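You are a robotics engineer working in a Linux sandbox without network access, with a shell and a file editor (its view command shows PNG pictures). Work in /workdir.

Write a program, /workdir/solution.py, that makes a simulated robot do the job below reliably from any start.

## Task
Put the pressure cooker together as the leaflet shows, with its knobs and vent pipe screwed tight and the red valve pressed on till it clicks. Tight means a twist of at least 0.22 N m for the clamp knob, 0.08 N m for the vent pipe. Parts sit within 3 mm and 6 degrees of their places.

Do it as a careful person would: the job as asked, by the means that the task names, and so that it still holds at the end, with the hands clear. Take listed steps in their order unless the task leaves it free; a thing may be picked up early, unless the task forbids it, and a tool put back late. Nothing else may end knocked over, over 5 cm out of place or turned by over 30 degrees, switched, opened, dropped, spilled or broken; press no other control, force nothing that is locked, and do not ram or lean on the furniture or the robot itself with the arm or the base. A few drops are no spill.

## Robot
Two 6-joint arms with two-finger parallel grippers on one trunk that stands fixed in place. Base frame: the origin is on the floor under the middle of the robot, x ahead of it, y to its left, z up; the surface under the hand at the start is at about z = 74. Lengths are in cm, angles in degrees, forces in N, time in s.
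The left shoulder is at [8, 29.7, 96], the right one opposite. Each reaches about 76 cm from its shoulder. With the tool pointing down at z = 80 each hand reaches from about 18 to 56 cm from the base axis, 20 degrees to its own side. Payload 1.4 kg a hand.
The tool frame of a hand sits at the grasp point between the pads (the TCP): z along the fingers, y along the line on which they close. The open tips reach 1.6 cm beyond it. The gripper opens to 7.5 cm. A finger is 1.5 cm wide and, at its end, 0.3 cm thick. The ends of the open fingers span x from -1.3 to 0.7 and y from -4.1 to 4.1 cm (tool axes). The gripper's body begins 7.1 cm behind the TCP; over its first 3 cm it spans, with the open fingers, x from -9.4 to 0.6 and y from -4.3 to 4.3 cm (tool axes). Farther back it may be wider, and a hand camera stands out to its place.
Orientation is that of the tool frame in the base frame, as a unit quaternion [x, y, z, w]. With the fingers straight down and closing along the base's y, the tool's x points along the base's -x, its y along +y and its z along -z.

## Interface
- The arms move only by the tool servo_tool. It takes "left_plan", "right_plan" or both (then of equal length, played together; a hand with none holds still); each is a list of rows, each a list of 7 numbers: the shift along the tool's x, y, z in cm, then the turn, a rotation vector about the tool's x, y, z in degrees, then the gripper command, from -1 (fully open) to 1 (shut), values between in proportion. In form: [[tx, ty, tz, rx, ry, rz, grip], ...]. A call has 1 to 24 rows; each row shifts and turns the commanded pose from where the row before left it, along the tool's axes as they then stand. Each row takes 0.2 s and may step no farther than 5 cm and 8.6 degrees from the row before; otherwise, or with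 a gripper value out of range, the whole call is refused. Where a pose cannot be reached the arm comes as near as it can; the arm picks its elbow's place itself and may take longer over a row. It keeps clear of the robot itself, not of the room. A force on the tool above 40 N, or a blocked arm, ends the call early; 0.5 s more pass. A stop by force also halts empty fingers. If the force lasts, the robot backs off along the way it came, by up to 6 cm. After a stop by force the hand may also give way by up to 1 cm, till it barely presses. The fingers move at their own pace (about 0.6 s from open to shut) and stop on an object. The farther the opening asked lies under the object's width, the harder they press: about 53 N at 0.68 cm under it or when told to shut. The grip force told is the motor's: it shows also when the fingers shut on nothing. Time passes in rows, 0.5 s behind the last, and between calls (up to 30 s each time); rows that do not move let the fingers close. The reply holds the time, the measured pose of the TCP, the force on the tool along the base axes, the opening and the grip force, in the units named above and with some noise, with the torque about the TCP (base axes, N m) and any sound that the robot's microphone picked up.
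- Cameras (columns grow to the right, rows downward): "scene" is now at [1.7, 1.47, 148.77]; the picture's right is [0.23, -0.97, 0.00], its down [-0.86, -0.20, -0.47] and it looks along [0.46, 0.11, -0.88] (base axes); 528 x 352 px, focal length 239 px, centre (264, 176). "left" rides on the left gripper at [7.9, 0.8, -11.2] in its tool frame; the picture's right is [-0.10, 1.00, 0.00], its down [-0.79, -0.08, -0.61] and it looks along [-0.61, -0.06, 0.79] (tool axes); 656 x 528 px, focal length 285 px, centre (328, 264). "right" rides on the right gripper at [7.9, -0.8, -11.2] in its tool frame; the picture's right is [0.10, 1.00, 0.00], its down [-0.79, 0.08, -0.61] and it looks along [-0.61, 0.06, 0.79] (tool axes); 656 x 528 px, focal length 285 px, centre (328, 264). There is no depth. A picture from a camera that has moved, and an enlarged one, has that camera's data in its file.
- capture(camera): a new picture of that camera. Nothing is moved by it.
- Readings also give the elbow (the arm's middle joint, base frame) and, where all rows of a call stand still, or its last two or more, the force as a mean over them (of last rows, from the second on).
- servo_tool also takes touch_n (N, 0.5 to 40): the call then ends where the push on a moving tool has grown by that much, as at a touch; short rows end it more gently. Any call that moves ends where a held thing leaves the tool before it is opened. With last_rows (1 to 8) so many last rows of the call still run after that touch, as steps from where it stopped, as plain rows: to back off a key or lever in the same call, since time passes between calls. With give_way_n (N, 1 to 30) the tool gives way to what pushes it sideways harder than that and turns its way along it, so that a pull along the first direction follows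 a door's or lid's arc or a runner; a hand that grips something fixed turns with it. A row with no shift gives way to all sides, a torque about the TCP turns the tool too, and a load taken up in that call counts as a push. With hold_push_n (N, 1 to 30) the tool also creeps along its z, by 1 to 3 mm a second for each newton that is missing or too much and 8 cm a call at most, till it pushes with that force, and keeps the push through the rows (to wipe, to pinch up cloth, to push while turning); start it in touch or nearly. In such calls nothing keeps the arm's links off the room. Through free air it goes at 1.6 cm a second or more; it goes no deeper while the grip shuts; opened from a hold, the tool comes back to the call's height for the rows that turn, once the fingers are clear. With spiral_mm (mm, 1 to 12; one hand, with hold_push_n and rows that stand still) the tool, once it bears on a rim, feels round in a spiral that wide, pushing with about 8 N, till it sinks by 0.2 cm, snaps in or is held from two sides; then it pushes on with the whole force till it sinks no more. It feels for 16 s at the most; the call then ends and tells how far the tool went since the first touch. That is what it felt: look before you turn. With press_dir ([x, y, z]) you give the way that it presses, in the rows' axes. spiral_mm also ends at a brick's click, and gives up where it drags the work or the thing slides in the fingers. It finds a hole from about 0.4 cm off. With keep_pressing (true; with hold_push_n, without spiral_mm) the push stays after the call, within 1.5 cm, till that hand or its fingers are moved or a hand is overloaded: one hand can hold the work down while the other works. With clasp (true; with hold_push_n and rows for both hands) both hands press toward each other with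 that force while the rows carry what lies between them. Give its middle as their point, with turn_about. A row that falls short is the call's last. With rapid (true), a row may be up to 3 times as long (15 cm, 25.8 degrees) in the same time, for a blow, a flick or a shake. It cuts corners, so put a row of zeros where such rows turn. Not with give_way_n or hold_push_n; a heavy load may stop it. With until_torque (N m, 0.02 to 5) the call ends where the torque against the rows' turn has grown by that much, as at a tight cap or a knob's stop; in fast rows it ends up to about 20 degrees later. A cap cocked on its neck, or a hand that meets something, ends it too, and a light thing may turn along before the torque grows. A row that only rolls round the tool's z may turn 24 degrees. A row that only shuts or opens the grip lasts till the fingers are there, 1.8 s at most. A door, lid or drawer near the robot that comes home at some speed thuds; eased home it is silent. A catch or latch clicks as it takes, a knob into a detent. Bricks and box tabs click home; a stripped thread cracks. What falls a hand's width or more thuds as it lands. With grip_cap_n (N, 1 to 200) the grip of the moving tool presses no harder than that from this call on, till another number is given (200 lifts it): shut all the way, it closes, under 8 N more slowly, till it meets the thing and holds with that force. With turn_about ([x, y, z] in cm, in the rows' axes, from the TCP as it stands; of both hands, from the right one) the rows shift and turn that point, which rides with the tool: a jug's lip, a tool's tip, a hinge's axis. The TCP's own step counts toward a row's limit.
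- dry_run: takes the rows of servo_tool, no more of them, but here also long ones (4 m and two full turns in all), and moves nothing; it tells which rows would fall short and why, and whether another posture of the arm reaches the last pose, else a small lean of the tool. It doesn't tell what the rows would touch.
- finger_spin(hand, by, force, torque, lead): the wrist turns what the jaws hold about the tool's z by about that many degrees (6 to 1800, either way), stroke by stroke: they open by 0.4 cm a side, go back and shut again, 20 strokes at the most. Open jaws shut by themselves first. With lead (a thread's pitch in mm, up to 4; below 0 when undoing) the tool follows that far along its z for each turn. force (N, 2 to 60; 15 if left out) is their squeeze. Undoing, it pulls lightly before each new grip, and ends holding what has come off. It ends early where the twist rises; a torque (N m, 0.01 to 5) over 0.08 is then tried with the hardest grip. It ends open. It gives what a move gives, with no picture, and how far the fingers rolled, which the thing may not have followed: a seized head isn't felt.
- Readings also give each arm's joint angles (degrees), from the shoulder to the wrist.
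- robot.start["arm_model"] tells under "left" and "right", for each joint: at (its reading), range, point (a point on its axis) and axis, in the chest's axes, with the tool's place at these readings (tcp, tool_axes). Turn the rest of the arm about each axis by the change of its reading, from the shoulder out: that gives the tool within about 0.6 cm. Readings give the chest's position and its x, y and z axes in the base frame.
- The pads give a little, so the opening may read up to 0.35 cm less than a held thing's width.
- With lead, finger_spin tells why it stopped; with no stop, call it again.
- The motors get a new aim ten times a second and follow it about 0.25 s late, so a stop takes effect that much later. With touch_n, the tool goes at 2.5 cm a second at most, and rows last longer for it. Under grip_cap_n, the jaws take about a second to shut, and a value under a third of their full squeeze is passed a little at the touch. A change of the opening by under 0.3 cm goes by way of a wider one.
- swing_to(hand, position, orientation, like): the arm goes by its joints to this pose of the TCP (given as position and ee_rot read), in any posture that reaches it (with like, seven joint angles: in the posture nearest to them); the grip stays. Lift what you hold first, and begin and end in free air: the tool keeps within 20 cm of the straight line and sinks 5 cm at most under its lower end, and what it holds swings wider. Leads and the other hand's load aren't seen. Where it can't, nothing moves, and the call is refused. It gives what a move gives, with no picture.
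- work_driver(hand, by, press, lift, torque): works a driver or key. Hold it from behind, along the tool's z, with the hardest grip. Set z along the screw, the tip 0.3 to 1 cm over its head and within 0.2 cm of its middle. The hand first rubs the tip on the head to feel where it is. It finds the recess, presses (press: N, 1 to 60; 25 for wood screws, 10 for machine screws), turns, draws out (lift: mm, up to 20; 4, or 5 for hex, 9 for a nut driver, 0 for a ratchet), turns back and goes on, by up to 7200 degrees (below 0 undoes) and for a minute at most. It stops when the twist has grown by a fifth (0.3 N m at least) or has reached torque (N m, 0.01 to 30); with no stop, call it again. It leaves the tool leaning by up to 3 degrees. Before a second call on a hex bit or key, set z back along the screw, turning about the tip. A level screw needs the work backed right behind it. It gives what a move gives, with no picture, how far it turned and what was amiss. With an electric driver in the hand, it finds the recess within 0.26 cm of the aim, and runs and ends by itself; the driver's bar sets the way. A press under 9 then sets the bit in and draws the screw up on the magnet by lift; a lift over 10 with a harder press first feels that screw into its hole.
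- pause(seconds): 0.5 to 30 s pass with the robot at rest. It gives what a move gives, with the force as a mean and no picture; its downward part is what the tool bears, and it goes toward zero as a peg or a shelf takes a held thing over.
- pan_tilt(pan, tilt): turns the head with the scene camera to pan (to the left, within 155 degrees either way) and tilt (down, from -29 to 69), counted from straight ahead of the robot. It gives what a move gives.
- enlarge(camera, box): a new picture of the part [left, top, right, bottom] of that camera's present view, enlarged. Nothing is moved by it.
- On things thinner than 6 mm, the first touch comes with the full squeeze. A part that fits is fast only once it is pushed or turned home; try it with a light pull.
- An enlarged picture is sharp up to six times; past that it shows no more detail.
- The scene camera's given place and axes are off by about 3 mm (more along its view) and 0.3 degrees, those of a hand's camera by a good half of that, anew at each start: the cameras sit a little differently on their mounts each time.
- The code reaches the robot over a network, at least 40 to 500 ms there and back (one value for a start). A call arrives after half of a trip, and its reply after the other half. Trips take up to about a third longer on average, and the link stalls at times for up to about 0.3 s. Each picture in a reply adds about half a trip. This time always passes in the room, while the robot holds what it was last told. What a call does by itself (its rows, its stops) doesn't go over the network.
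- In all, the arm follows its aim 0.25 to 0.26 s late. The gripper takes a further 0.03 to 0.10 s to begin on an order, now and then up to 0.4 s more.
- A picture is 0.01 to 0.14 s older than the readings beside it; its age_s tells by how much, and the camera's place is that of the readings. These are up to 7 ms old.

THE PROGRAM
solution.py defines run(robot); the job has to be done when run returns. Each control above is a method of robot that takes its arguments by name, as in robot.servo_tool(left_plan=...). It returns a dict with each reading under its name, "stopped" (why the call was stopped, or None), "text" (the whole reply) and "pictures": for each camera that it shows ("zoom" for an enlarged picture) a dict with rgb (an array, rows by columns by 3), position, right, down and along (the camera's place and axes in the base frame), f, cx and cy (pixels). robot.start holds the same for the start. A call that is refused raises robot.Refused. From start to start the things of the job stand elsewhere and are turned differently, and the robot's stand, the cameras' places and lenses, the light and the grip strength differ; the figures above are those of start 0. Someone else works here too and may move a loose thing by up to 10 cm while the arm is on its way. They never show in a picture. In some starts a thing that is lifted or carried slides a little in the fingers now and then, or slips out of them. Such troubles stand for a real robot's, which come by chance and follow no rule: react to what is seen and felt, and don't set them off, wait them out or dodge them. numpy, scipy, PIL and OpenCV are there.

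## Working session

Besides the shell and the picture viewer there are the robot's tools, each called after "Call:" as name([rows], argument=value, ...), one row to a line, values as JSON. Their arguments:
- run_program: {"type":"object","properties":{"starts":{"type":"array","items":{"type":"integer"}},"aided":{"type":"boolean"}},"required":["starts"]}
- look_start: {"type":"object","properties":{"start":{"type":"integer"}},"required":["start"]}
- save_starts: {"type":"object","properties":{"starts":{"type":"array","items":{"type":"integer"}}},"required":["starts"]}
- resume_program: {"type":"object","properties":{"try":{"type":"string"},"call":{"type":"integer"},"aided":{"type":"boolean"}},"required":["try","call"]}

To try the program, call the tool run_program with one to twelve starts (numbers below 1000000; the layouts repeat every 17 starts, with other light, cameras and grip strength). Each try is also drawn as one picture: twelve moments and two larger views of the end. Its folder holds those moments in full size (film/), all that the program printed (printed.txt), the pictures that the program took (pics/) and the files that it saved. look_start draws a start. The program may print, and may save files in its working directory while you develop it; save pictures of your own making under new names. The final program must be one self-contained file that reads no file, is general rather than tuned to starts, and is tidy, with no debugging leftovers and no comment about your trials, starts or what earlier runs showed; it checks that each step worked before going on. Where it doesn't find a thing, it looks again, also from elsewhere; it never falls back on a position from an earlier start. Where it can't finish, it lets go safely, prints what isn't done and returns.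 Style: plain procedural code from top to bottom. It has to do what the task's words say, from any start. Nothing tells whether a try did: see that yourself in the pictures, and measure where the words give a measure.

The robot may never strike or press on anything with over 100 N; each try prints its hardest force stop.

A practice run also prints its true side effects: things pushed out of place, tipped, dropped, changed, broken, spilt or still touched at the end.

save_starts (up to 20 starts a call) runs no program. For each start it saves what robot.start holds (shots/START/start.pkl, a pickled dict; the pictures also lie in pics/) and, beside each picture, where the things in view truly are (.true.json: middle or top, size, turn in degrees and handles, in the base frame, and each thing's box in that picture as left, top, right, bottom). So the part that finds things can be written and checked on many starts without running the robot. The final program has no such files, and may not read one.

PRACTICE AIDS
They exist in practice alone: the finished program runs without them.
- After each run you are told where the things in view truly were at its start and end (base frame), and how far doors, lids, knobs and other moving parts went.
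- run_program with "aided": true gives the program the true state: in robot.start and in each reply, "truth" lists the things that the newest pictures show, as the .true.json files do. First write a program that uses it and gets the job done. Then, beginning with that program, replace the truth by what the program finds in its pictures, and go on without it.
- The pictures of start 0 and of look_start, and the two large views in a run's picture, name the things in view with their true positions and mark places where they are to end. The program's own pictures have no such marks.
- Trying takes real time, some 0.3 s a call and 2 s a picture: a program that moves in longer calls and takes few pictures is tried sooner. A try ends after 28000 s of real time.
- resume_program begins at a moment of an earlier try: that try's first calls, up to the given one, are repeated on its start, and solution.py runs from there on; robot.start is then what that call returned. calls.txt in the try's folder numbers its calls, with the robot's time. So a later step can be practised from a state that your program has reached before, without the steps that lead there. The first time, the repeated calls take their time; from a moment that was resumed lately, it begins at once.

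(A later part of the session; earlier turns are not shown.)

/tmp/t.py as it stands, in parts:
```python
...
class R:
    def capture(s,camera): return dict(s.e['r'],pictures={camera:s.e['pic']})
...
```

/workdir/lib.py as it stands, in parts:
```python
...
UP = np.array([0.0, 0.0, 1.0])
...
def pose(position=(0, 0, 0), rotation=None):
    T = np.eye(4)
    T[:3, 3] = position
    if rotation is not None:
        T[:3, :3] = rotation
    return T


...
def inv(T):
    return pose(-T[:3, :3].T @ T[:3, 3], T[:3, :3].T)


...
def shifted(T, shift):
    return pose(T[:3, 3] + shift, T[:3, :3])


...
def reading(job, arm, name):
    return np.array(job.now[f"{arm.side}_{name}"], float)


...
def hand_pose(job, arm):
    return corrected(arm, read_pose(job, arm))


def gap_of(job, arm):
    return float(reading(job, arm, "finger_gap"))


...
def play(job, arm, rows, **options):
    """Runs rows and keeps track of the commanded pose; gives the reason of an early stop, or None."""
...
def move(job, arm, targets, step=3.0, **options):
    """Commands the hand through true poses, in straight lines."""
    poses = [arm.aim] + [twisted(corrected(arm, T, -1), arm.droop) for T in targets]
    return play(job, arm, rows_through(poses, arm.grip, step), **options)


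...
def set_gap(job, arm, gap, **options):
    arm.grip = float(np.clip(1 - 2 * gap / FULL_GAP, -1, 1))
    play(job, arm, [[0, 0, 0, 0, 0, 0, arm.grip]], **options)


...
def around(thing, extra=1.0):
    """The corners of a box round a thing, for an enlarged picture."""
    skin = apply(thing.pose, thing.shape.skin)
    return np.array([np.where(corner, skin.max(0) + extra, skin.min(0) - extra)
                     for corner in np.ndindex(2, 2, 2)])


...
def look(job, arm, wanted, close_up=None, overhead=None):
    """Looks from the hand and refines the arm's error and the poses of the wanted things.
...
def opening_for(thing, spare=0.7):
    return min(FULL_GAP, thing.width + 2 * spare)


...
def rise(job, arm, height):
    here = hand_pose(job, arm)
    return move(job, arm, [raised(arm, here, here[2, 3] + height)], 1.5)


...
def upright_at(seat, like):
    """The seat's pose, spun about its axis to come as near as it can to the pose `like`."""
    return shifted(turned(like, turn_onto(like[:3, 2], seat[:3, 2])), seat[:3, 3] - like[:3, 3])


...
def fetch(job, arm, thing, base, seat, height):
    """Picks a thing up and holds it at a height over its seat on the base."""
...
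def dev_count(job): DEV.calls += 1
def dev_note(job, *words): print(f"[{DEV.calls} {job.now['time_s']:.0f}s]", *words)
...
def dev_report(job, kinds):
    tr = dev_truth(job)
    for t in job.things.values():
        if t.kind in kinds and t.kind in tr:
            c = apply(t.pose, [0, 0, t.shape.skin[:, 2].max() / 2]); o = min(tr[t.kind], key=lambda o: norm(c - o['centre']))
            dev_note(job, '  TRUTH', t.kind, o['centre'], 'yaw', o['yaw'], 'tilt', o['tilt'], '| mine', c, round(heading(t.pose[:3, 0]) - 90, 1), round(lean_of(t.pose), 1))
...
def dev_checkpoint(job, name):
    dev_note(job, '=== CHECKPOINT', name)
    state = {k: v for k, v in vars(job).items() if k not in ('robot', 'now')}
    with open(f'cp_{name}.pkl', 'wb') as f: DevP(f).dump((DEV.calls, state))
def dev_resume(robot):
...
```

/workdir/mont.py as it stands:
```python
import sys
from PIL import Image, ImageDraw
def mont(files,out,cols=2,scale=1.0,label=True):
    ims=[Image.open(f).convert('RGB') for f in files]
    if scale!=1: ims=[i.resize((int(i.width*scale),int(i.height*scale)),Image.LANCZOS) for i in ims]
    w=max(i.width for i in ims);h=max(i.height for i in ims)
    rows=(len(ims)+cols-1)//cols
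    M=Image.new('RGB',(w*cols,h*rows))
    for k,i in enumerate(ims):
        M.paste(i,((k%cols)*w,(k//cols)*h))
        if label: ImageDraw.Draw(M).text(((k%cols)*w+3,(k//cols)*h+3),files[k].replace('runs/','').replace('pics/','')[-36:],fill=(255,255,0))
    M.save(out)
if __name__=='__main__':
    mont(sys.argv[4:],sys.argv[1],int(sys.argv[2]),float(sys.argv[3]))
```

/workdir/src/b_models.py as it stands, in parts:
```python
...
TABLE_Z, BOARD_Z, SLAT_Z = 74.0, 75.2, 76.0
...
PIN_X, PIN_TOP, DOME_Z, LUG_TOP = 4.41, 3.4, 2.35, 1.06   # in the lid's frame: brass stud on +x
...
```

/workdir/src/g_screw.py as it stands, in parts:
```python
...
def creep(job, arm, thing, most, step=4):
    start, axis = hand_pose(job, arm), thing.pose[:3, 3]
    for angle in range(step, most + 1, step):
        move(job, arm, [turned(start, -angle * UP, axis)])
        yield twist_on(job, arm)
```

```bash
cd /workdir && cat resume.txt; ls runs/021_start2 runs/021_start2/*.pkl; tail -40 runs/021_start2/printed.txt | cut -c1-260; cat build.py; cat tab.py; python3 tab.py | cut -c1-250
```

```text
/workdir/runs/019_start2/cp_ventstop.pkl
runs/021_start2/cp_body0.pkl

runs/021_start2:
calls.txt
cp_body0.pkl
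film
film.png
looks
pics
printed.txt
solution.py
[601 863s] pipe hand -49.2 aim -46.1 F [1.8 1.5 1.5] T [-0.05  0.12 -0.1 ] grip 57.1 [(' pot', [50.1, 6.6, 81.5], -102.0), ('pipe', [54.4, 5.8, 89.3], -24.0)]
25.0 7.5 -45.0
[604 867s] travel [53.71  5.71 94.02] via 0 lack 0.0
[607 868s] look OK 2 hand [-0.08 -0.05 -0.01] [ 0.19  0.   -0.05] pot:0.87/17(0.15) lid:0.68/591(0.15) knob:0.85/69(0.14) knob:0.84/84(0.15) vent:0.81/187(0.29) board:0.83/189
[611 871s] look OK 2 hand [-0.08 -0.06 -0.1 ] [ 0.07  0.13 -0.18] pot:0.85/15 lid:0.67/631 knob:0.83/96 knob:0.84/91 vent:0.79/186(0.10) board:0.84/159
[615 875s] look OK 2 hand [0.04 0.02 0.06] [-0.08 -0.03  0.18] pot:0.78/6(0.24) lid:0.69/613(0.24) knob:0.81/97(0.24) knob:0.76/78(0.24) vent:0.83/197(0.33) board:0.86/76
[617 878s] === CHECKPOINT body0
[618 878s] 0 hand 7.9 aim 10.8 F [-2.3  1.6  0.6] T [-0.01 -0.01  0.05] grip 56.6 [(' pot', [50.1, 6.6, 81.5], -103.0), ('pipe', [54.4, 5.7, 89.3], -24.0)]
[620 880s] -4.0 hand 5.5 aim 7.2 F [ 1.7 -0.5  2.9] T [-0.12 -0.02  0.15] grip 57.1 [(' pot', [50.1, 6.6, 81.5], -103.0), ('pipe', [54.4, 5.7, 89.3], -26.0)]
[622 882s] -8.0 hand 1.6 aim 3.3 F [-0.7 -0.5  0.7] T [-0.12  0.    0.15] grip 57.8 [(' pot', [50.1, 6.6, 81.5], -103.0), ('pipe', [54.4, 5.7, 89.3], -30.0)]
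[624 884s] -12.0 hand -1.4 aim -0.7 F [ 0.9 -1.7  2.6] T [ 0.01 -0.07  0.4 ] grip 57.0 [(' pot', [50.1, 6.6, 81.5], -103.0), ('pipe', [54.4, 5.7, 89.3], -34.0)]
[626 885s] -16.0 hand -5.2 aim -4.7 F [-0.6  0.1 -0.3] T [-0.06 -0.08  0.36] grip 57.0 [(' pot', [50.2, 6.7, 81.5], -106.0), ('pipe', [54.5, 5.6, 89.3], -37.0)]
[628 887s] -20.0 hand -9.6 aim -8.6 F [ 0.9 -1.4  1.1] T [-0.05 -0.09  0.43] grip 56.4 [(' pot', [50.3, 7.0, 81.5], -111.0), ('pipe', [54.5, 5.5, 89.3], -42.0)]
[630 889s] -24.0 hand -13.4 aim -12.6 F [-2.7  1.   0.1] T [ 0.03 -0.13  0.41] grip 56.7 [(' pot', [50.4, 7.2, 81.5], -115.0), ('pipe', [54.4, 5.5, 89.3], -45.0)]
[632 890s] -28.0 hand -17.4 aim -16.6 F [-2.4  1.  -1.1] T [ 0.09 -0.14  0.4 ] grip 56.8 [(' pot', [50.5, 7.4, 81.5], -119.0), ('pipe', [54.4, 5.4, 89.3], -50.0)]
[634 892s] -32.0 hand -21.4 aim -20.6 F [ 1.3 -1.6  1.7] T [0.   0.01 0.33] grip 57.4 [(' pot', [50.7, 7.7, 81.5], -123.0), ('pipe', [54.4, 5.4, 89.3], -53.0)]
[636 894s] -36.0 hand -25.6 aim -24.6 F [-3.   1.1  0.7] T [ 0.04 -0.17  0.35] grip 57.2 [(' pot', [50.8, 7.9, 81.5], -127.0), ('pipe', [54.4, 5.3, 89.3], -58.0)]
[638 896s] -40.0 hand -29.2 aim -28.6 F [ 1.9 -1.9  0.9] T [-0.01  0.07  0.36] grip 56.9 [(' pot', [51.0, 8.2, 81.5], -130.0), ('pipe', [54.4, 5.4, 89.3], -61.0)]
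[640 897s] -44.0 hand -33.8 aim -32.6 F [-2.3  1.1 -0.4] T [ 0.01 -0.13  0.29] grip 57.1 [(' pot', [51.2, 8.4, 81.5], -135.0), ('pipe', [54.4, 5.4, 89.3], -66.0)]
[642 899s] -48.0 hand -36.9 aim -36.6 F [ 1.  -1.5  1.9] T [0.02 0.02 0.39] grip 57.5 [(' pot', [51.3, 8.5, 81.5], -138.0), ('pipe', [54.4, 5.2, 89.3], -69.0)]
[644 901s] -52.0 hand -41.7 aim -40.6 F [-2.7  0.4 -0.5] T [ 0.   -0.04  0.36] grip 57.1 [(' pot', [51.5, 8.7, 81.5], -143.0), ('pipe', [54.2, 5.2, 89.3], -74.0)]
[648 904s] look FAIL 8 hand [-0.03  0.02 -0.05] [-0.    0.09  0.11] pot:0.00/4(0.15) lid:0.16/594(0.15) knob:0.07/93(0.42) knob:0.00/75(0.56) vent:0.84/200(0.56) board:0.71/75
Traceback (most recent call last):
  File "solution.py", line 1306, in run
    take_hold(job, R, k, a, lean)
    ~~~~~~~~~^^^^^^^^^^^^^^^^^^^^
  File "solution.py", line 1094, in take_hold
    raise Lost(thing)
<run_path>.Lost: <<run_path>.Thing object at 0x7ff255943890>
import glob,sys,re
final='--final' in sys.argv
main=[a for a in sys.argv[1:] if a.endswith('.py')]
files=sorted(glob.glob('/workdir/src/[a-x]_*.py'))+([] if final else ['/workdir/src/y_dev.py'])+(main or ['/workdir/src/z_main.py'])
s=''.join(open(f).read() for f in files)
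if final: s=''.join(l for l in s.splitlines(True) if not l.rstrip().endswith('# DEV'))
compile(s,'solution.py','exec')
open('/workdir/solution.py' if '--lib' not in sys.argv else '/workdir/lib.py','w').write(s)
print(len(s.splitlines()),'lines')
import json,pickle,glob,sys
for s in sorted(int(x.split('/')[1]) for x in glob.glob('shots/*')):
    d=pickle.load(open(f'shots/{s}/start.pkl','rb'))
    t=json.load(open(f'shots/{s}/pics/000_scene.true.json'))['things']
    print('==',s,d['left_position'],d['right_position'],d['head pan, tilt'],d['chest position'],d['pictures']['scene']['position'], d['pictures']['scene']['f'],d['pictures']['left']['f'])
    for o in t: print('   ',o['name'].ljust(22),o['centre'],o['size'],o['yaw'],o['tilt'],o['foot_top_z'])
== 0 [30.44, 25.07, 101.17] [40.0, -29.93, 88.47] [13.1, 61.7] [-0.0, -0.01, 95.99] [  1.7    1.47 148.77] 238.8 284.9
    pressure cooker pot    [51.5, 5.1, 81.5] [25.6, 18.2, 12.6] -90.0 0 [75.2, 87.8]
    steamer basket         [40.5, -16.9, 79.1] [14.4, 14.4, 7.8] -90.0 0 [75.2, 83.0]
    sealing ring           [57.0, -28.9, 76.4] [17.2, 17.2, 0.8] -90.0 0 [76.0, 76.8]
    pressure cooker lid    [63.6, 38.0, 77.9] [24.0, 17.8, 5.5] -141.0 0 [75.2, 80.7]
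    pressure weight        [43.5, 49.9, 75.4] [2.8, 2.8, 2.9] 179.0 90 [73.7, 77.0]
    clamp knob             [40.0, 34.2, 76.5] [3.6, 3.6, 2.6] 130.0 0 [75.2, 77.8]
    clamp knob             [34.2, 27.3, 76.5] [3.6, 3.6, 2.6] -5.0 0 [75.2, 77.8]
    vent pipe              [31.2, 34.6, 76.0] [2.4, 2.3, 4.0] -17.0 0 [74.0, 78.0]
    safety valve           [44.4, 38.3, 76.1] [1.8, 1.8, 1.9] 61.0 0 [75.2, 77.1]
    draining board         [49.5, 3.1, 75.0] [88.0, 34.0, 2.0] -90.0 0 [74.0, 76.0]
== 1 [25.53, 10.0, 101.14] [25.74, -46.2, 101.03] [1.9, 50.1] [-0.0, -0.0, 96.01] [  3.09   0.26 150.2 ] 207.4 284.9
    pressure cooker pot    [55.0, -12.6, 81.5] [25.6, 18.2, 12.6] -90.0 0 [75.2, 87.8]
    steamer basket         [44.0, -34.6, 79.1] [14.4, 14.4, 7.8] -90.0 0 [75.2, 83.0]
    sealing ring           [60.5, -46.6, 76.4] [17.2, 17.2, 0.8] -90.0 0 [76.0, 76.8]
    pressure cooker lid    [59.5, 15.9, 77.9] [24.0, 17.8, 5.5] -90.0 0 [75.2, 80.7]
    pressure weight        [33.9, 10.5, 75.4] [2.8, 2.8, 2.9] -47.0 0 [74.0, 76.9]
    clamp knob             [34.8, 18.0, 75.5] [3.6, 3.6, 2.6] 47.0 12 [73.7, 77.2]
    clamp knob             [47.5, 30.7, 75.4] [3.6, 3.6, 2.6] -179.0 11 [73.8, 77.1]
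    vent pipe              [36.8, 2.4, 77.2] [2.4, 2.3, 4.0] -43.0 0 [75.2, 79.2]
    safety valve           [34.0, 26.9, 75.0] [1.8, 1.8, 1.9] -29.0 0 [74.0, 75.9]
== 2 [29.98, 14.62, 101.18] [26.05, -8.48, 101.16] [3.2, 58.8] [-0.0, -0.01, 95.99] [  2.19   0.39 149.1 ] 271.8 284.9
    pressure cooker pot    [55.0, 1.6, 81.5] [25.6, 18.2, 12.6] -90.0 0 [75.2, 87.8]
    steamer basket         [44.0, -20.4, 79.1] [14.4, 14.4, 7.8] -90.0 0 [75.2, 83.0]
    sealing ring           [60.5, -32.4, 76.4] [17.2, 17.2, 0.8] -90.0 0 [76.0, 76.8]
    pressure cooker lid    [59.5, 30.1, 77.9] [24.0, 17.8, 5.5] -90.0 0 [75.2, 80.7]
    pressure weight        [38.3, 36.4, 76.6] [2.8, 2.8, 2.9] -122.0 0 [75.2, 78.1]
    clamp knob             [40.0, 43.3, 76.5] [3.6, 3.6, 2.6] 18.0 0 [75.2, 77.8]
    clamp knob             [36.3, 21.4, 76.5] [3.6, 3.6, 2.6] 50.0 0 [75.2, 77.8]
    vent pipe              [39.4, 15.5, 77.2] [2.4, 2.3, 4.0] -22.0 0 [75.2, 79.2]
    safety valve           [37.5, 11.6, 76.1] [1.8, 1.8, 1.9] 140.0 0 [75.2, 77.1]
    draining board         [53.0, -0.4, 75.0] [88.0, 34.0, 2.0] -90.0 0 [74.0, 76.0]
== 3 [31.58, 23.79, 101.14] [27.06, -3.35, 101.21] [4.3, 56.9] [-0.0, 0.0, 96.02] [  2.38   0.53 149.33] 226.6 284.9
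    pressure cooker pot    [58.6, 5.1, 81.5] [25.6, 18.2, 12.6] -90.0 0 [75.2, 87.8]
    steamer basket         [47.6, -16.9, 79.1] [14.4, 14.4, 7.8] -90.0 0 [75.2, 83.0]
    sealing ring           [64.1, -28.9, 76.4] [17.2, 17.2, 0.8] -90.0 0 [76.0, 76.8]
    pressure cooker lid    [63.1, 33.6, 77.9] [24.0, 17.8, 5.5] -90.0 0 [75.2, 80.7]
    pressure weight        [37.5, 20.6, 75.4] [2.8, 2.8, 2.9] 90.0 0 [74.0, 76.9]
    clamp knob             [40.0, 31.0, 76.5] [3.6, 3.6, 2.6] -46.0 0 [75.2, 77.8]
    clamp knob             [39.7, 45.9, 76.5] [3.6, 3.6, 2.6] 64.0 0 [75.2, 77.8]
    vent pipe              [51.8, 49.8, 76.0] [2.4, 2.3, 4.0] 155.0 0 [74.0, 78.0]
    safety valve           [37.7, 13.6, 75.0] [1.8, 1.8, 1.9] 82.0 0 [74.0, 75.9]
    draining board         [56.6, 3.1, 75.0] [88.0, 34.0, 2.0] -90.0 0 [74.0, 76.0]
== 4 [29.62, 15.27, 101.22] [26.74, -5.55, 101.24] [2.8, 56.8] [0.0, 0.01, 96.0] [  2.41   0.35 149.33] 204.4 284.9
    pressure cooker pot    [51.5, 5.1, 81.5] [25.6, 18.2, 12.6] -90.0 0 [75.2, 87.8]
    steamer basket         [40.5, -16.9, 79.1] [14.4, 14.4, 7.8] -90.0 0 [75.2, 83.0]
    sealing ring           [57.0, -28.9, 76.4] [17.2, 17.2, 0.8] -90.0 0 [76.0, 76.8]
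    pressure cooker lid    [56.0, 33.6, 77.9] [24.0, 17.8, 5.5] -90.0 0 [75.2, 80.7]
    pressure weight        [30.7, 20.6, 75.4] [2.8, 2.8, 2.9] -55.0 0 [74.0, 76.9]
    clamp knob             [35.8, 43.3, 76.5] [3.6, 3.6, 2.6] -54.0 0 [75.2, 77.8]
    clamp knob             [33.3, 37.7, 76.5] [3.6, 3.6, 2.6] -52.0 0 [75.2, 77.8]
    vent pipe              [31.0, 30.3, 76.0] [2.4, 2.3, 4.0] -118.0 0 [74.0, 78.0]
    safety valve           [30.1, 1.2, 75.0] [1.8, 1.8, 1.9] -110.0 0 [74.0, 75.9]
    draining board         [49.5, 3.1, 75.0] [88.0, 34.0, 2.0] -90.0 0 [74.0, 76.0]
== 5 [31.53, 23.76, 101.16] [26.87, -4.88, 101.19] [1.5, 58.6] [-0.0, 0.0, 96.01] [  2.22   0.18 149.12] 255.4 284.9
    pressure cooker pot    [55.0, 1.6, 81.5] [25.6, 18.2, 12.6] -90.0 0 [75.2, 87.8]
    steamer basket         [44.0, -20.4, 79.1] [14.4, 14.4, 7.8] -90.0 0 [75.2, 83.0]
    sealing ring           [60.5, -32.4, 76.4] [17.2, 17.2, 0.8] -90.0 0 [76.0, 76.8]
    pressure cooker lid    [59.5, 30.1, 77.9] [24.0, 17.8, 5.5] -90.0 0 [75.2, 80.7]
    pressure weight        [44.8, 18.2, 76.6] [2.8, 2.8, 2.9] -157.0 0 [75.2, 78.1]
    clamp knob             [38.3, 41.8, 76.5] [3.6, 3.6, 2.6] -111.0 0 [75.2, 77.8]
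    clamp knob             [34.8, 27.9, 75.5] [3.6, 3.6, 2.6] -4.0 12 [73.8, 77.1]
    vent pipe              [33.7, 36.1, 76.0] [2.4, 2.3, 4.0] -108.0 0 [74.0, 78.0]
    safety valve           [38.1, 34.4, 76.1] [1.8, 1.8, 1.9] -152.0 0 [75.2, 77.1]
    draining board         [53.0, -0.4, 75.0] [88.0, 34.0, 2.0] -90.0 0 [74.0, 76.0]
== 6 [31.48, 23.96, 101.18] [39.95, -30.16, 88.46] [5.4, 62.9] [0.01, -0.01, 96.01] [  1.7    0.59 148.62] 227.8 284.9
    pressure cooker pot    [48.0, 8.6, 81.5] [25.6, 18.2, 12.6] -90.0 0 [75.2, 87.8]
    steamer basket         [37.0, -13.4, 79.1] [14.4, 14.4, 7.8] -90.0 0 [75.2, 83.0]
    sealing ring           [53.5, -25.4, 76.4] [17.2, 17.2, 0.8] -90.0 0 [76.0, 76.8]
    pressure cooker lid    [52.5, 37.1, 77.9] [24.0, 17.8, 5.5] -90.0 0 [75.2, 80.7]
    pressure weight        [27.5, 15.1, 75.4] [2.8, 2.8, 2.9] 175.0 0 [74.0, 76.9]
    clamp knob             [31.3, 45.5, 76.5] [3.6, 3.6, 2.6] 147.0 0 [75.2, 77.8]
    clamp knob             [27.6, 34.7, 75.6] [3.6, 3.6, 2.6] 125.0 51 [72.8, 78.4]
    vent pipe              [27.4, 26.1, 76.0] [2.4, 2.3, 4.0] -28.0 0 [74.0, 78.0]
    safety valve           [33.1, 32.4, 76.1] [1.8, 1.8, 1.9] 123.0 0 [75.2, 77.1]
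    draining board         [46.0, 6.6, 75.0] [88.0, 34.0, 2.0] -90.0 0 [74.0, 76.0]
== 7 [29.59, 15.5, 101.16] [26.15, -45.77, 101.04] [-10.1, 45.9] [-0.01, 0.01, 96.0] [  3.34  -1.41 150.78] 245.4 284.9
    pressure cooker pot    [62.1, -5.5, 81.5] [25.6, 18.2, 12.6] -90.0 0 [75.2, 87.8]
    steamer basket         [47.7, -27.5, 79.1] [14.4, 14.4, 7.8] -137.0 0 [75.2, 83.0]
    sealing ring           [67.6, -39.5, 76.4] [17.2, 17.2, 0.8] -90.0 0 [76.0, 76.8]
    pressure cooker lid    [66.6, 23.0, 77.9] [24.0, 17.8, 5.5] -90.0 0 [75.2, 80.7]
    pressure weight        [41.1, -18.2, 75.4] [2.8, 2.8, 2.9] -125.0 0 [74.0, 76.9]
    clamp knob             [46.6, 16.8, 76.5] [3.6, 3.6, 2.6] -85.0 0 [75.2, 77.8]
    clamp knob             [53.1, 37.7, 75.5] [3.6, 3.6, 2.6] -142.0 12 [73.7, 77.3]
    vent pipe              [50.4, 10.3, 77.2] [2.4, 2.3, 4.0] -158.0 0 [75.2, 79.2]
    safety valve           [43.6, 34.7, 76.1] [1.8, 1.8, 1.9] 90.0 0 [75.2, 77.1]
== 8 [23.19, 49.11, 101.04] [26.94, -4.76, 101.19] [2.6, 58.9] [-0.01, 0.02, 96.01] [  2.19   0.3  149.09] 220.3 284.9
    pressure cooker pot    [55.0, 1.6, 81.5] [25.6, 18.2, 12.6] -90.0 0 [75.2, 87.8]
    steamer basket         [44.0, -20.4, 79.1] [14.4, 14.4, 7.8] -90.0 0 [75.2, 83.0]
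    sealing ring           [60.5, -32.4, 76.4] [17.2, 17.2, 0.8] -90.0 0 [76.0, 76.8]
    pressure cooker lid    [63.3, 38.7, 77.9] [24.0, 17.8, 5.5] -178.0 0 [75.2, 80.7]
    pressure weight        [40.6, 20.9, 76.6] [2.8, 2.8, 2.9] 45.0 0 [75.2, 78.1]
    clamp knob             [38.3, 40.9, 76.5] [3.6, 3.6, 2.6] -4.0 0 [75.2, 77.8]
    clamp knob             [49.8, 24.6, 76.5] [3.6, 3.6, 2.6] -24.0 0 [75.2, 77.8]
    vent pipe              [34.7, 24.6, 76.0] [2.4, 2.3, 4.0] 160.0 0 [74.0, 78.0]
    safety valve           [42.8, 33.2, 76.1] [1.8, 1.8, 1.9] -147.0 0 [75.2, 77.1]
    draining board         [53.0, -0.4, 75.0] [88.0, 34.0, 2.0] -90.0 0 [74.0, 76.0]
== 9 [29.32, 15.98, 101.19] [25.48, -9.94, 101.18] [6.2, 59.6] [0.02, -0.01, 96.01] [  2.07   0.72 148.99] 261.5 284.9
    pressure cooker pot    [55.0, 1.6, 81.5] [25.6, 18.2, 12.6] -90.0 0 [75.2, 87.8]
    steamer basket         [44.0, -20.4, 79.1] [14.4, 14.4, 7.8] -90.0 0 [75.2, 83.0]
    sealing ring           [60.5, -32.4, 76.4] [17.2, 17.2, 0.8] -90.0 0 [76.0, 76.8]
    pressure cooker lid    [59.5, 30.1, 77.9] [24.0, 17.8, 5.5] -90.0 0 [75.2, 80.7]
    pressure weight        [37.6, 13.2, 76.6] [2.8, 2.8, 2.9] 57.0 0 [75.2, 78.1]
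    clamp knob             [34.8, 27.4, 75.5] [3.6, 3.6, 2.6] -12.0 12 [73.7, 77.2]
    clamp knob             [42.5, 30.6, 76.5] [3.6, 3.6, 2.6] -90.0 0 [75.2, 77.8]
    vent pipe              [39.5, 45.0, 76.0] [2.4, 2.3, 4.0] 77.0 0 [74.0, 78.0]
    safety valve           [33.8, -3.8, 75.0] [1.8, 1.8, 1.9] -147.0 0 [74.0, 75.9]
    draining board         [53.0, -0.4, 75.0] [88.0, 34.0, 2.0] -90.0 0 [74.0, 76.0]
== 10 [29.01, 16.55, 101.17] [25.94, -9.0, 101.18] [1.1, 58.9] [-0.0, -0.0, 96.02] [2.190e+00 1.400e-01 1.491e+02] 245.1 284.9
    pressure cooker pot    [55.0, 1.6, 81.5] [25.6, 18.2, 12.6] -90.0 0 [75.2, 87.8]
    steamer basket         [44.0, -20.4, 79.1] [14.4, 14.4, 7.8] -90.0 0 [75.2, 83.0]
    sealing ring           [60.5, -32.4, 76.4] [17.2, 17.2, 0.8] -90.0 0 [76.0, 76.8]
    pressure cooker lid    [59.5, 30.1, 77.9] [24.0, 17.8, 5.5] -90.0 0 [75.2, 80.7]
    pressure weight        [33.3, 33.0, 75.4] [2.8, 2.8, 2.9] -92.0 89 [73.4, 77.3]
    clamp knob             [46.6, 45.0, 75.6] [3.6, 3.6, 2.6] 74.0 50 [73.1, 78.1]
    clamp knob             [40.8, 21.7, 76.5] [3.6, 3.6, 2.6] 73.0 0 [75.2, 77.8]
    vent pipe              [34.4, 23.0, 76.0] [2.4, 2.3, 4.0] -50.0 0 [74.0, 78.0]
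    safety valve           [33.9, -10.8, 75.0] [1.8, 1.8, 1.9] -8.0 0 [74.0, 75.9]
    draining board         [53.0, -0.4, 75.0] [88.0, 34.0, 2.0] -90.0 0 [74.0, 76.0]
== 11 [32.16, 39.38, 101.2] [39.95, -30.15, 88.46] [9.8, 62.7] [-0.0, 0.0, 96.02] [  1.65   1.08 148.64] 202.3 284.9
    pressure cooker pot    [48.0, 8.6, 81.5] [25.6, 18.2, 12.6] -90.0 0 [75.2, 87.8]
    steamer basket         [37.0, -13.4, 79.1] [14.4, 14.4, 7.8] -90.0 0 [75.2, 83.0]
    sealing ring           [53.5, -25.4, 76.4] [17.2, 17.2, 0.8] -90.0 0 [76.0, 76.8]
    pressure cooker lid    [52.5, 37.1, 77.9] [24.0, 17.8, 5.5] -90.0 0 [75.2, 80.7]
    pressure weight        [29.3, 25.7, 76.6] [2.8, 2.8, 2.9] -44.0 0 [75.2, 78.1]
    clamp knob             [34.0, 57.7, 75.3] [3.6, 3.6, 2.6] 145.0 180 [74.0, 76.6]
    clamp knob             [40.4, 53.7, 75.3] [3.6, 3.6, 2.6] -130.0 0 [74.0, 76.6]
    vent pipe              [27.5, 14.4, 76.0] [2.4, 2.3, 4.0] -44.0 0 [74.0, 78.0]
    safety valve           [27.7, 45.4, 75.0] [1.8, 1.8, 1.9] 166.0 0 [74.0, 75.9]
    draining board         [46.0, 6.6, 75.0] [88.0, 34.0, 2.0] -90.0 0 [74.0, 76.0]
== 12 [33.6, 26.2, 101.2] [27.2, -2.41, 101.17] [5.6, 58.3] [0.01, 0.0, 96.01] [  2.22   0.66 149.16] 202.3 284.9
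    pressure cooker pot    [56.1, 8.4, 81.5] [25.6, 18.2, 12.6] -90.0 0 [75.2, 87.8]
    steamer basket         [45.0, -13.6, 79.1] [14.4, 14.4, 7.8] -90.0 0 [75.2, 83.0]
    sealing ring           [61.4, -25.7, 76.4] [17.2, 17.2, 0.8] -90.0 0 [76.0, 76.8]
    pressure cooker lid    [59.0, 48.3, 77.9] [24.0, 17.8, 5.5] -47.0 0 [75.2, 80.7]
    pressure weight        [33.8, 32.4, 75.4] [2.8, 2.8, 2.9] -92.0 90 [73.8, 77.0]
    clamp knob             [45.8, 34.4, 76.5] [3.6, 3.6, 2.6] -63.0 0 [75.2, 77.8]
    clamp knob             [47.9, 40.1, 76.5] [3.6, 3.6, 2.6] -148.0 0 [75.2, 77.8]
    vent pipe              [34.1, 42.2, 75.1] [2.4, 2.3, 4.0] 77.0 90 [73.5, 76.8]
    safety valve           [41.7, 18.0, 76.1] [1.8, 1.8, 1.9] -90.0 0 [75.2, 77.1]
    draining board         [54.1, 6.4, 75.0] [88.0, 34.0, 2.0] -90.0 0 [74.0, 76.0]
== 13 [30.23, 25.57, 101.15] [26.98, -4.26, 101.24] [6.4, 57.8] [0.02, -0.0, 96.0] [  2.27   0.78 149.22] 197.1 284.9
    pressure cooker pot    [58.6, 5.1, 81.5] [25.6, 18.2, 12.6] -90.0 0 [75.2, 87.8]
    steamer basket         [47.6, -16.9, 79.1] [14.4, 14.4, 7.8] -90.0 0 [75.2, 83.0]
    sealing ring           [64.1, -28.9, 76.4] [17.2, 17.2, 0.8] -90.0 0 [76.0, 76.8]
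    pressure cooker lid    [68.3, 34.9, 77.9] [24.0, 17.8, 5.5] -40.0 0 [75.2, 80.7]
    pressure weight        [41.1, 28.8, 76.6] [2.8, 2.8, 2.9] -62.0 0 [75.2, 78.1]
    clamp knob             [41.4, 18.5, 76.5] [3.6, 3.6, 2.6] 129.0 0 [75.2, 77.8]
    clamp knob             [44.3, 43.1, 76.5] [3.6, 3.6, 2.6] 149.0 0 [75.2, 77.8]
    vent pipe              [48.6, 46.5, 77.2] [2.4, 2.3, 4.0] 135.0 0 [75.2, 79.2]
    safety valve           [38.3, 14.8, 75.0] [1.8, 1.8, 1.9] -49.0 0 [74.0, 75.9]
    draining board         [56.6, 3.1, 75.0] [88.0, 34.0, 2.0] -90.0 0 [74.0, 76.0]
== 14 [29.32, 15.84, 101.18] [25.64, -9.46, 101.18] [2.3, 55.4] [0.0, 0.0, 96.01] [  2.57   0.3  149.51] 224.5 284.9
    pressure cooker pot    [62.1, 1.6, 81.5] [25.6, 18.2, 12.6] -90.0 0 [75.2, 87.8]
    steamer basket         [47.4, -22.8, 79.1] [14.4, 14.4, 7.8] 42.0 0 [75.2, 83.0]
    sealing ring           [67.6, -32.4, 76.4] [17.2, 17.2, 0.8] -90.0 0 [76.0, 76.8]
    pressure cooker lid    [66.6, 30.1, 77.9] [24.0, 17.8, 5.5] -90.0 0 [75.2, 80.7]
    pressure weight        [43.4, 23.1, 76.6] [2.8, 2.8, 2.9] -53.0 0 [75.2, 78.1]
    clamp knob             [43.1, 38.5, 76.5] [3.6, 3.6, 2.6] 64.0 1 [75.2, 77.8]
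    clamp knob             [49.0, 18.7, 76.5] [3.6, 3.6, 2.6] 77.0 0 [75.2, 77.8]
    vent pipe              [52.4, 45.6, 76.0] [2.4, 2.3, 4.0] -58.0 0 [74.0, 78.0]
    safety valve           [45.2, 13.6, 76.1] [1.8, 1.8, 1.9] 0.0 0 [75.2, 77.1]
    draining board         [60.1, -0.4, 75.0] [88.0, 34.0, 2.0] -90.0 0 [74.0, 76.0]
== 15 [32.71, 22.16, 101.17] [26.39, -6.91, 101.2] [8.2, 61.3] [0.01, -0.01, 96.0] [  1.84   0.93 148.8 ] 243.6 284.9
    pressure cooker pot    [51.5, 5.1, 81.5] [25.6, 18.2, 12.6] -90.0 0 [75.2, 87.8]
    steamer basket         [40.5, -16.9, 79.1] [14.4, 14.4, 7.8] -90.0 0 [75.2, 83.0]
    sealing ring           [57.0, -28.9, 76.4] [17.2, 17.2, 0.8] -90.0 0 [76.0, 76.8]
    pressure cooker lid    [56.0, 33.6, 77.9] [24.0, 17.8, 5.5] -90.0 0 [75.2, 80.7]
    pressure weight        [34.7, 19.2, 76.6] [2.8, 2.8, 2.9] -180.0 0 [75.2, 78.1]
    clamp knob             [33.8, 48.6, 75.4] [3.6, 3.6, 2.6] -44.0 10 [73.7, 77.2]
    clamp knob             [31.3, 29.3, 75.5] [3.6, 3.6, 2.6] -87.0 12 [73.8, 77.1]
    vent pipe              [43.8, 49.1, 76.0] [2.4, 2.3, 4.0] -51.0 0 [74.0, 78.0]
    safety valve           [30.3, -4.2, 75.0] [1.8, 1.8, 1.9] -30.0 0 [74.0, 75.9]
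    draining board         [49.5, 3.1, 75.0] [88.0, 34.0, 2.0] -90.0 0 [74.0, 76.0]
== 16 [23.56, 48.82, 101.18] [26.29, -7.66, 101.17] [-7.9, 61.3] [0.01, -0.01, 95.99] [  1.85  -0.89 148.8 ] 240.4 284.9
    pressure cooker pot    [62.1, 1.6, 81.5] [25.6, 18.2, 12.6] -90.0 0 [75.2, 87.8]
    steamer basket         [47.0, -20.1, 79.1] [14.4, 14.4, 7.8] 124.0 0 [75.2, 83.0]
    sealing ring           [67.6, -32.4, 76.4] [17.2, 17.2, 0.8] -90.0 0 [76.0, 76.8]
    pressure cooker lid    [66.6, 30.1, 77.9] [24.0, 17.8, 5.5] -90.0 0 [75.2, 80.7]
    pressure weight        [44.3, 20.6, 76.6] [2.8, 2.8, 2.9] 98.0 0 [75.2, 78.1]
    clamp knob             [45.8, 38.2, 76.5] [3.6, 3.6, 2.6] -112.0 0 [75.2, 77.8]
    clamp knob             [49.6, 30.6, 76.5] [3.6, 3.6, 2.6] -90.0 0 [75.2, 77.8]
    vent pipe              [41.6, 16.1, 76.0] [2.4, 2.3, 4.0] -104.0 0 [74.0, 78.0]
    safety valve           [40.7, 24.2, 75.0] [1.8, 1.8, 1.9] 63.0 0 [74.0, 75.9]
    draining board         [60.1, -0.4, 75.0] [88.0, 34.0, 2.0] -90.0 0 [74.0, 76.0]
```

```bash
cd /workdir && echo /workdir/runs/021_start2/cp_body0.pkl > resume.txt && cat > exp/v1.py <<'EOF'


def run(robot):
    job = dev_resume(robot)
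    L = job.arms["left"]
    T = job.things; pot = T["pot"]; lid = T["lid"]; k = T["vent"]
    def rep(words, names=('alve', 'ight', 'pipe', ' pot')):
        job.now = {**job.now, **robot.capture(camera="left")}; dev_count(job)
        dev_note(job, words, hand_pose(job, L)[:3, 3], 'F', reading(job, L, "wrist_force"), 'T', reading(job, L, "wrist_torque"), 'gap', gap_of(job, L),
          [(o['name'][-4:], o['centre'], o['foot_top_z'], o['tilt']) for o in job.now['truth'] if o['centre'][2] > 80 and o['name'][-4:] in names])
    for t in creep(job, L, k, 40):
        dev_note(job, 'twist', t)
        if t > 0.25: break
    set_gap(job, L, opening_for(k, 0.5))
    rise(job, L, 5)
    for n in ('ring', 'basket'): T.pop(n, None)
    pot.doubt = 0.3
    look(job, L, [pot], overhead=around(pot))
    lid.doubt = 0.1
    look(job, L, [lid], overhead=around(pot))
    dev_report(job, ['pot', 'lid', 'vent'])
    T['valve'].pose = pose([39.0, 9.0, BOARD_Z])
    seat = pose([-PIN_X, 0, DOME_Z])
    fetch(job, L, T['valve'], lid, seat, 1.6)
    dev_checkpoint(job, 'valveover')
    rep('over')
    for h in (1.0, 0.7, 0.4, 0.1, -0.2, -0.5, -0.9, -1.3, -1.8, -2.4):
        goal = shifted(lid.pose @ seat, h * UP)
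        if h == 1.0: G = upright_at(goal, L.held.pose) @ inv(L.hold)
        move(job, L, [shifted(G, (h - 1.0) * UP)] , 0.4)
        play(job, L, [[0, 0, 0, 0, 0, 0, 1]] * 3)
        rep(h, ('alve',))
    dev_checkpoint(job, 'valvedown')
EOF
python3 build.py exp/v1.py
```

```text
1321 lines
```

Call:
resume_program(try="021_start2", call=617, aided=true)

```text
start 2: the program ran to its end; ended at 945 s after 86 calls; force stops 0; side effects: cooker valve is still touched; picture: runs/022_start2/film.png
truly, at the start (base frame, cm): pressure cooker pot middle [55.0, 1.6, 81.5], turned -90.0 degrees; steamer basket middle [44.0, -20.4, 79.1], turned -90.0 degrees; sealing ring middle [60.5, -32.4, 76.4], turned -90.0 degrees; pressure cooker lid middle [59.5, 30.1, 77.9], turned -90.0 degrees; pressure weight middle [38.3, 36.4, 76.6], turned -122.0 degrees; clamp knob middle [40.0, 43.3, 76.5], turned 18.0 degrees; clamp knob middle [36.3, 21.4, 76.5], turned 50.0 degrees; vent pipe middle [39.4, 15.5, 77.2], turned -22.0 degrees; safety valve middle [37.5, 11.6, 76.1], turned 140.0 degrees; draining board middle [53.0, -0.4, 75.0], turned -90.0 degrees
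truly, at the end (base frame, cm): pressure cooker pot middle [51.0, 6.1, 81.5], turned -101.0 degrees; sealing ring middle [51.1, 6.1, 85.1], turned -78.0 degrees; pressure cooker lid middle [51.1, 6.2, 87.6], turned -101.0 degrees; pressure weight middle [38.3, 36.4, 76.6], turned -122.0 degrees; clamp knob middle [53.1, 16.3, 87.3], turned -33.0 degrees; clamp knob middle [48.9, -4.1, 87.3], turned -44.0 degrees; vent pipe middle [55.4, 5.3, 89.3], turned -32.0 degrees; safety valve middle [46.7, 7.1, 88.1], turned 163.0 degrees; draining board middle [53.0, -0.5, 75.0], turned -90.0 degrees; cooker leaflet middle [84.2, -4.5, 87.3], turned -90.0 degrees
/408 lid:0.77/529 knob:0.86/69 knob:0.85/131 vent:0.41/33 valve:0.73/154 board:0.80/99
[659 914s] line_up valve 1.6 miss [ 0.15 -0.25 -0.07] [ 0.67 -0.15  0.  ]
[664 917s] look OK 2 hand [ 0.01 -0.02 -0.02] [ 0.04 -0.01  0.01] pot:0.79/410 lid:0.76/528 knob:0.85/68 knob:0.85/129 vent:0.42/33 valve:0.72/156 board:0.81/99
[664 917s] line_up valve 1.6 miss [ 0.07 -0.21 -0.07] [0.4  0.02 0.  ]
[668 919s] look OK 2 hand [ 0. -0. -0.] [ 0.02 -0.01  0.02] pot:0.79/408 lid:0.77/528 knob:0.85/68 knob:0.85/129 vent:0.41/33 valve:0.73/154 board:0.80/100
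[668 919s] line_up valve 1.6 miss [ 0.09 -0.21 -0.06] [ 0.54 -0.04  0.  ]
[672 922s] look OK 2 hand [-0.04 -0.09 -0.02] [ 0.02  0.01 -0.07] pot:0.79/410 lid:0.77/534 knob:0.86/70 knob:0.85/129 vent:0.41/29 valve:0.72/157 board:0.81/100
[672 922s] === CHECKPOINT valveover
[673 922s] over [44.86  7.86 90.58] F [ 1.  -0.7  0.3] T [ 0.03  0.03 -0.01] gap 1.66 [(' pot', [50.1, 6.6, 81.5], [75.2, 87.8], 0), ('pipe', [54.4, 5.7, 89.3], [87.3, 91.3], 0), ('alve', [45.4, 7.5, 89.9], [88.8, 91.0], 10)]
[676 925s] 1.0 [44.84  7.91 90.21] F [-0.1  0.3  0.3] T [0.03 0.   0.  ] gap 1.66 [('alve', [45.4, 7.5, 89.5], [88.4, 90.6], 10)]
[679 927s] 0.7 [44.8   7.92 89.93] F [-0.8  0.9 -0.1] T [0.   0.03 0.02] gap 1.66 [('alve', [45.4, 7.6, 89.2], [88.1, 90.3], 10)]
[682 929s] 0.4 [44.9   7.89 89.75] F [-0.1  0.8  1.8] T [ 0.03  0.04 -0.01] gap 1.66 [('alve', [45.5, 7.5, 89.1], [88.0, 90.2], 11)]
[685 931s] 0.1 [45.02  7.95 89.55] F [-1.   0.8  5. ] T [0.08 0.04 0.  ] gap 1.66 [('alve', [45.7, 7.7, 88.9], [87.8, 90.0], 11)]
[688 934s] -0.2 [45.    7.96 89.43] F [-4.5  2.   5.5] T [0.06 0.05 0.03] gap 1.66 [('alve', [45.7, 7.7, 88.8], [87.7, 89.9], 11)]
[691 936s] -0.5 [45.07  7.96 89.22] F [-7.7  2.9 10.9] T [ 0.06  0.13 -0.01] gap 1.66 [('alve', [45.7, 7.7, 88.7], [87.6, 89.8], 11)]
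[694 938s] -0.9 [45.28  7.79 89.15] F [-6.8  3.8 11.2] T [0.05 0.11 0.02] gap 1.66 [('alve', [46.0, 7.5, 88.6], [87.5, 89.8], 12)]
[697 940s] -1.3 [45.52  7.6  89.1 ] F [-5.9  4.2 10.8] T [0.03 0.11 0.  ] gap 1.66 [('alve', [46.2, 7.3, 88.6], [87.5, 89.7], 13)]
[698 941s] call 2 [45.63  7.6  88.69] F [-7.6  4.4 12.4] T [0.05 0.09 0.03] gap 1.66  ['heard: snap']
[700 943s] -1.8 [45.64  7.61 88.64] F [-6.9  3.6 11.1] T [0.02 0.07 0.  ] gap 1.66 [('alve', [46.3, 7.3, 88.1], [87.0, 89.3], 13)]
[703 945s] -2.4 [45.94  7.45 88.52] F [-7.5  3.7 12.9] T [ 0.1   0.12 -0.01] gap 1.66 [('alve', [46.7, 7.1, 88.1], [86.9, 89.2], 14)]
[703 945s] === CHECKPOINT valvedown
```

```bash
cd /workdir && cut -c1-230 runs/022_start2/printed.txt | head -45; ls runs/022_start2/looks | tr '\n' ' '
```

```text
[619 881s] twist 0.19
[621 883s] twist 0.15
[623 886s] twist 0.41
[627 888s] look OK 2 hand [ 0.07 -0.01  0.02] [0.15 0.06 0.07] pot:0.80/162(0.19) lid:0.76/578(0.19) knob:0.85/100(0.19) knob:0.85/144(0.18) vent:0.81/54(0.18) board:0.85/206
[629 888s] look OK 2 hand [ 0.01  0.01 -0.02] [-0.01  0.   -0.04] pot:0.81/164 lid:0.77/575 knob:0.85/96 knob:0.86/144 vent:0.78/54 board:0.85/206
[629 888s]   TRUTH pot [50.1, 6.6, 81.5] yaw -103.0 tilt 0 | mine [50.04  6.65 81.58] -102.6 0.0
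[629 888s]   TRUTH lid [50.1, 6.7, 87.6] yaw -103.0 tilt 0 | mine [50.11  6.7  87.65] -102.5 0.2
[629 888s]   TRUTH vent [54.4, 5.7, 89.3] yaw -33.0 tilt 0 | mine [54.27  5.73 89.45] -102.2 0.9
[629 888s] plan valve 0.06 yaw -30 lean 45 to yaw -12
[630 892s] travel [38.48  9.3  81.99] via 104 lack 1.18
[633 896s] look OK 2 hand [-0.05  0.06  0.09] [ 0.06 -0.15  0.16] pot:0.85/142 lid:0.83/81 knob:0.86/39 valve:0.79/245(0.17) board:0.74/168
[638 900s] look OK 2 hand [-0.06 -0.06 -0.02] [ 0.1   0.04 -0.17] pot:0.84/72 valve:0.78/247 board:0.80/167
[641 903s] look OK 2 hand [-0.04 -0.03 -0.01] [ 0.04 -0.06 -0.12] valve:0.85/49 board:0.80/158
[642 904s]   TRUTH valve [39.0, 9.0, 76.1] yaw 146.0 tilt 0 | mine [38.93  9.01 76.16] -90.0 0.7
[644 906s] picked valve gap 1.66
[645 906s] look OK 2 hand [-0.03  0.   -0.04] [0.11 0.09 0.03] pot:0.84/89 valve:0.83/31(0.21) board:0.77/160
[645 906s] hold [-0.59  0.37  1.81] lean 50.77744427086441
[645 906s] travel [45.13  7.82 91.65] via 104 lack 1.18
[649 908s] look OK 2 hand [0.09 0.06 0.03] [ 0.04 -0.09  0.36] pot:0.82/370 lid:0.76/671 knob:0.86/69 knob:0.86/134 vent:0.08/18 valve:0.75/152(0.23) board:0.81/80
[649 908s] line_up valve 1.6 miss [ 0.54 -0.29  1.01] [0.87 2.74 0.01]
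[654 911s] look OK 2 hand [-0.02  0.01 -0.06] [0.03 0.05 0.  ] pot:0.80/411 lid:0.77/516 knob:0.86/69 knob:0.84/130 vent:0.46/36 valve:0.74/150 board:0.79/101
[654 911s] line_up valve 1.6 miss [ 0.14 -0.23 -0.21] [0.82 0.48 0.  ]
[659 914s] look OK 2 hand [-0.04 -0.07  0.  ] [ 0.09 -0.03 -0.07] pot:0.80/408 lid:0.77/529 knob:0.86/69 knob:0.85/131 vent:0.41/33 valve:0.73/154 board:0.80/99
[659 914s] line_up valve 1.6 miss [ 0.15 -0.25 -0.07] [ 0.67 -0.15  0.  ]
[664 917s] look OK 2 hand [ 0.01 -0.02 -0.02] [ 0.04 -0.01  0.01] pot:0.79/410 lid:0.76/528 knob:0.85/68 knob:0.85/129 vent:0.42/33 valve:0.72/156 board:0.81/99
[664 917s] line_up valve 1.6 miss [ 0.07 -0.21 -0.07] [0.4  0.02 0.  ]
[668 919s] look OK 2 hand [ 0. -0. -0.] [ 0.02 -0.01  0.02] pot:0.79/408 lid:0.77/528 knob:0.85/68 knob:0.85/129 vent:0.41/33 valve:0.73/154 board:0.80/100
[668 919s] line_up valve 1.6 miss [ 0.09 -0.21 -0.06] [ 0.54 -0.04  0.  ]
[672 922s] look OK 2 hand [-0.04 -0.09 -0.02] [ 0.02  0.01 -0.07] pot:0.79/410 lid:0.77/534 knob:0.86/70 knob:0.85/129 vent:0.41/29 valve:0.72/157 board:0.81/100
[672 922s] === CHECKPOINT valveover
[673 922s] over [44.86  7.86 90.58] F [ 1.  -0.7  0.3] T [ 0.03  0.03 -0.01] gap 1.66 [(' pot', [50.1, 6.6, 81.5], [75.2, 87.8], 0), ('pipe', [54.4, 5.7, 89.3], [87.3, 91.3], 0), ('alve', [45.4, 7.5, 89.9], [88.8, 91.0], 10)]
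[676 925s] 1.0 [44.84  7.91 90.21] F [-0.1  0.3  0.3] T [0.03 0.   0.  ] gap 1.66 [('alve', [45.4, 7.5, 89.5], [88.4, 90.6], 10)]
[679 927s] 0.7 [44.8   7.92 89.93] F [-0.8  0.9 -0.1] T [0.   0.03 0.02] gap 1.66 [('alve', [45.4, 7.6, 89.2], [88.1, 90.3], 10)]
[682 929s] 0.4 [44.9   7.89 89.75] F [-0.1  0.8  1.8] T [ 0.03  0.04 -0.01] gap 1.66 [('alve', [45.5, 7.5, 89.1], [88.0, 90.2], 11)]
[685 931s] 0.1 [45.02  7.95 89.55] F [-1.   0.8  5. ] T [0.08 0.04 0.  ] gap 1.66 [('alve', [45.7, 7.7, 88.9], [87.8, 90.0], 11)]
[688 934s] -0.2 [45.    7.96 89.43] F [-4.5  2.   5.5] T [0.06 0.05 0.03] gap 1.66 [('alve', [45.7, 7.7, 88.8], [87.7, 89.9], 11)]
[691 936s] -0.5 [45.07  7.96 89.22] F [-7.7  2.9 10.9] T [ 0.06  0.13 -0.01] gap 1.66 [('alve', [45.7, 7.7, 88.7], [87.6, 89.8], 11)]
[694 938s] -0.9 [45.28  7.79 89.15] F [-6.8  3.8 11.2] T [0.05 0.11 0.02] gap 1.66 [('alve', [46.0, 7.5, 88.6], [87.5, 89.8], 12)]
[697 940s] -1.3 [45.52  7.6  89.1 ] F [-5.9  4.2 10.8] T [0.03 0.11 0.  ] gap 1.66 [('alve', [46.2, 7.3, 88.6], [87.5, 89.7], 13)]
[698 941s] call 2 [45.63  7.6  88.69] F [-7.6  4.4 12.4] T [0.05 0.09 0.03] gap 1.66  ['heard: snap']
[700 943s] -1.8 [45.64  7.61 88.64] F [-6.9  3.6 11.1] T [0.02 0.07 0.  ] gap 1.66 [('alve', [46.3, 7.3, 88.1], [87.0, 89.3], 13)]
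[703 945s] -2.4 [45.94  7.45 88.52] F [-7.5  3.7 12.9] T [ 0.1   0.12 -0.01] gap 1.66 [('alve', [46.7, 7.1, 88.1], [86.9, 89.2], 14)]
[703 945s] === CHECKPOINT valvedown
0627.pkl 0627_left.jpg 0629.pkl 0629_left.jpg 0633.pkl 0633_left.jpg 0638.pkl 0638_left.jpg 0641.pkl 0641_left.jpg 0645.pkl 0645_left.jpg 0649.pkl 0649_left.jpg 0654.pkl 0654_left.jpg 0659.pkl 0659_left.jpg 0664.pkl 0664_left.jpg 0668.pkl 0668_left.jpg 0672.pkl 0672_left.jpg 
```

```bash
cd /workdir && python3 mont.py /tmp/m.png 1 0.85 runs/022_start2/looks/0638_left.jpg runs/022_start2/looks/0672_left.jpg
```

```text
(no output)
```

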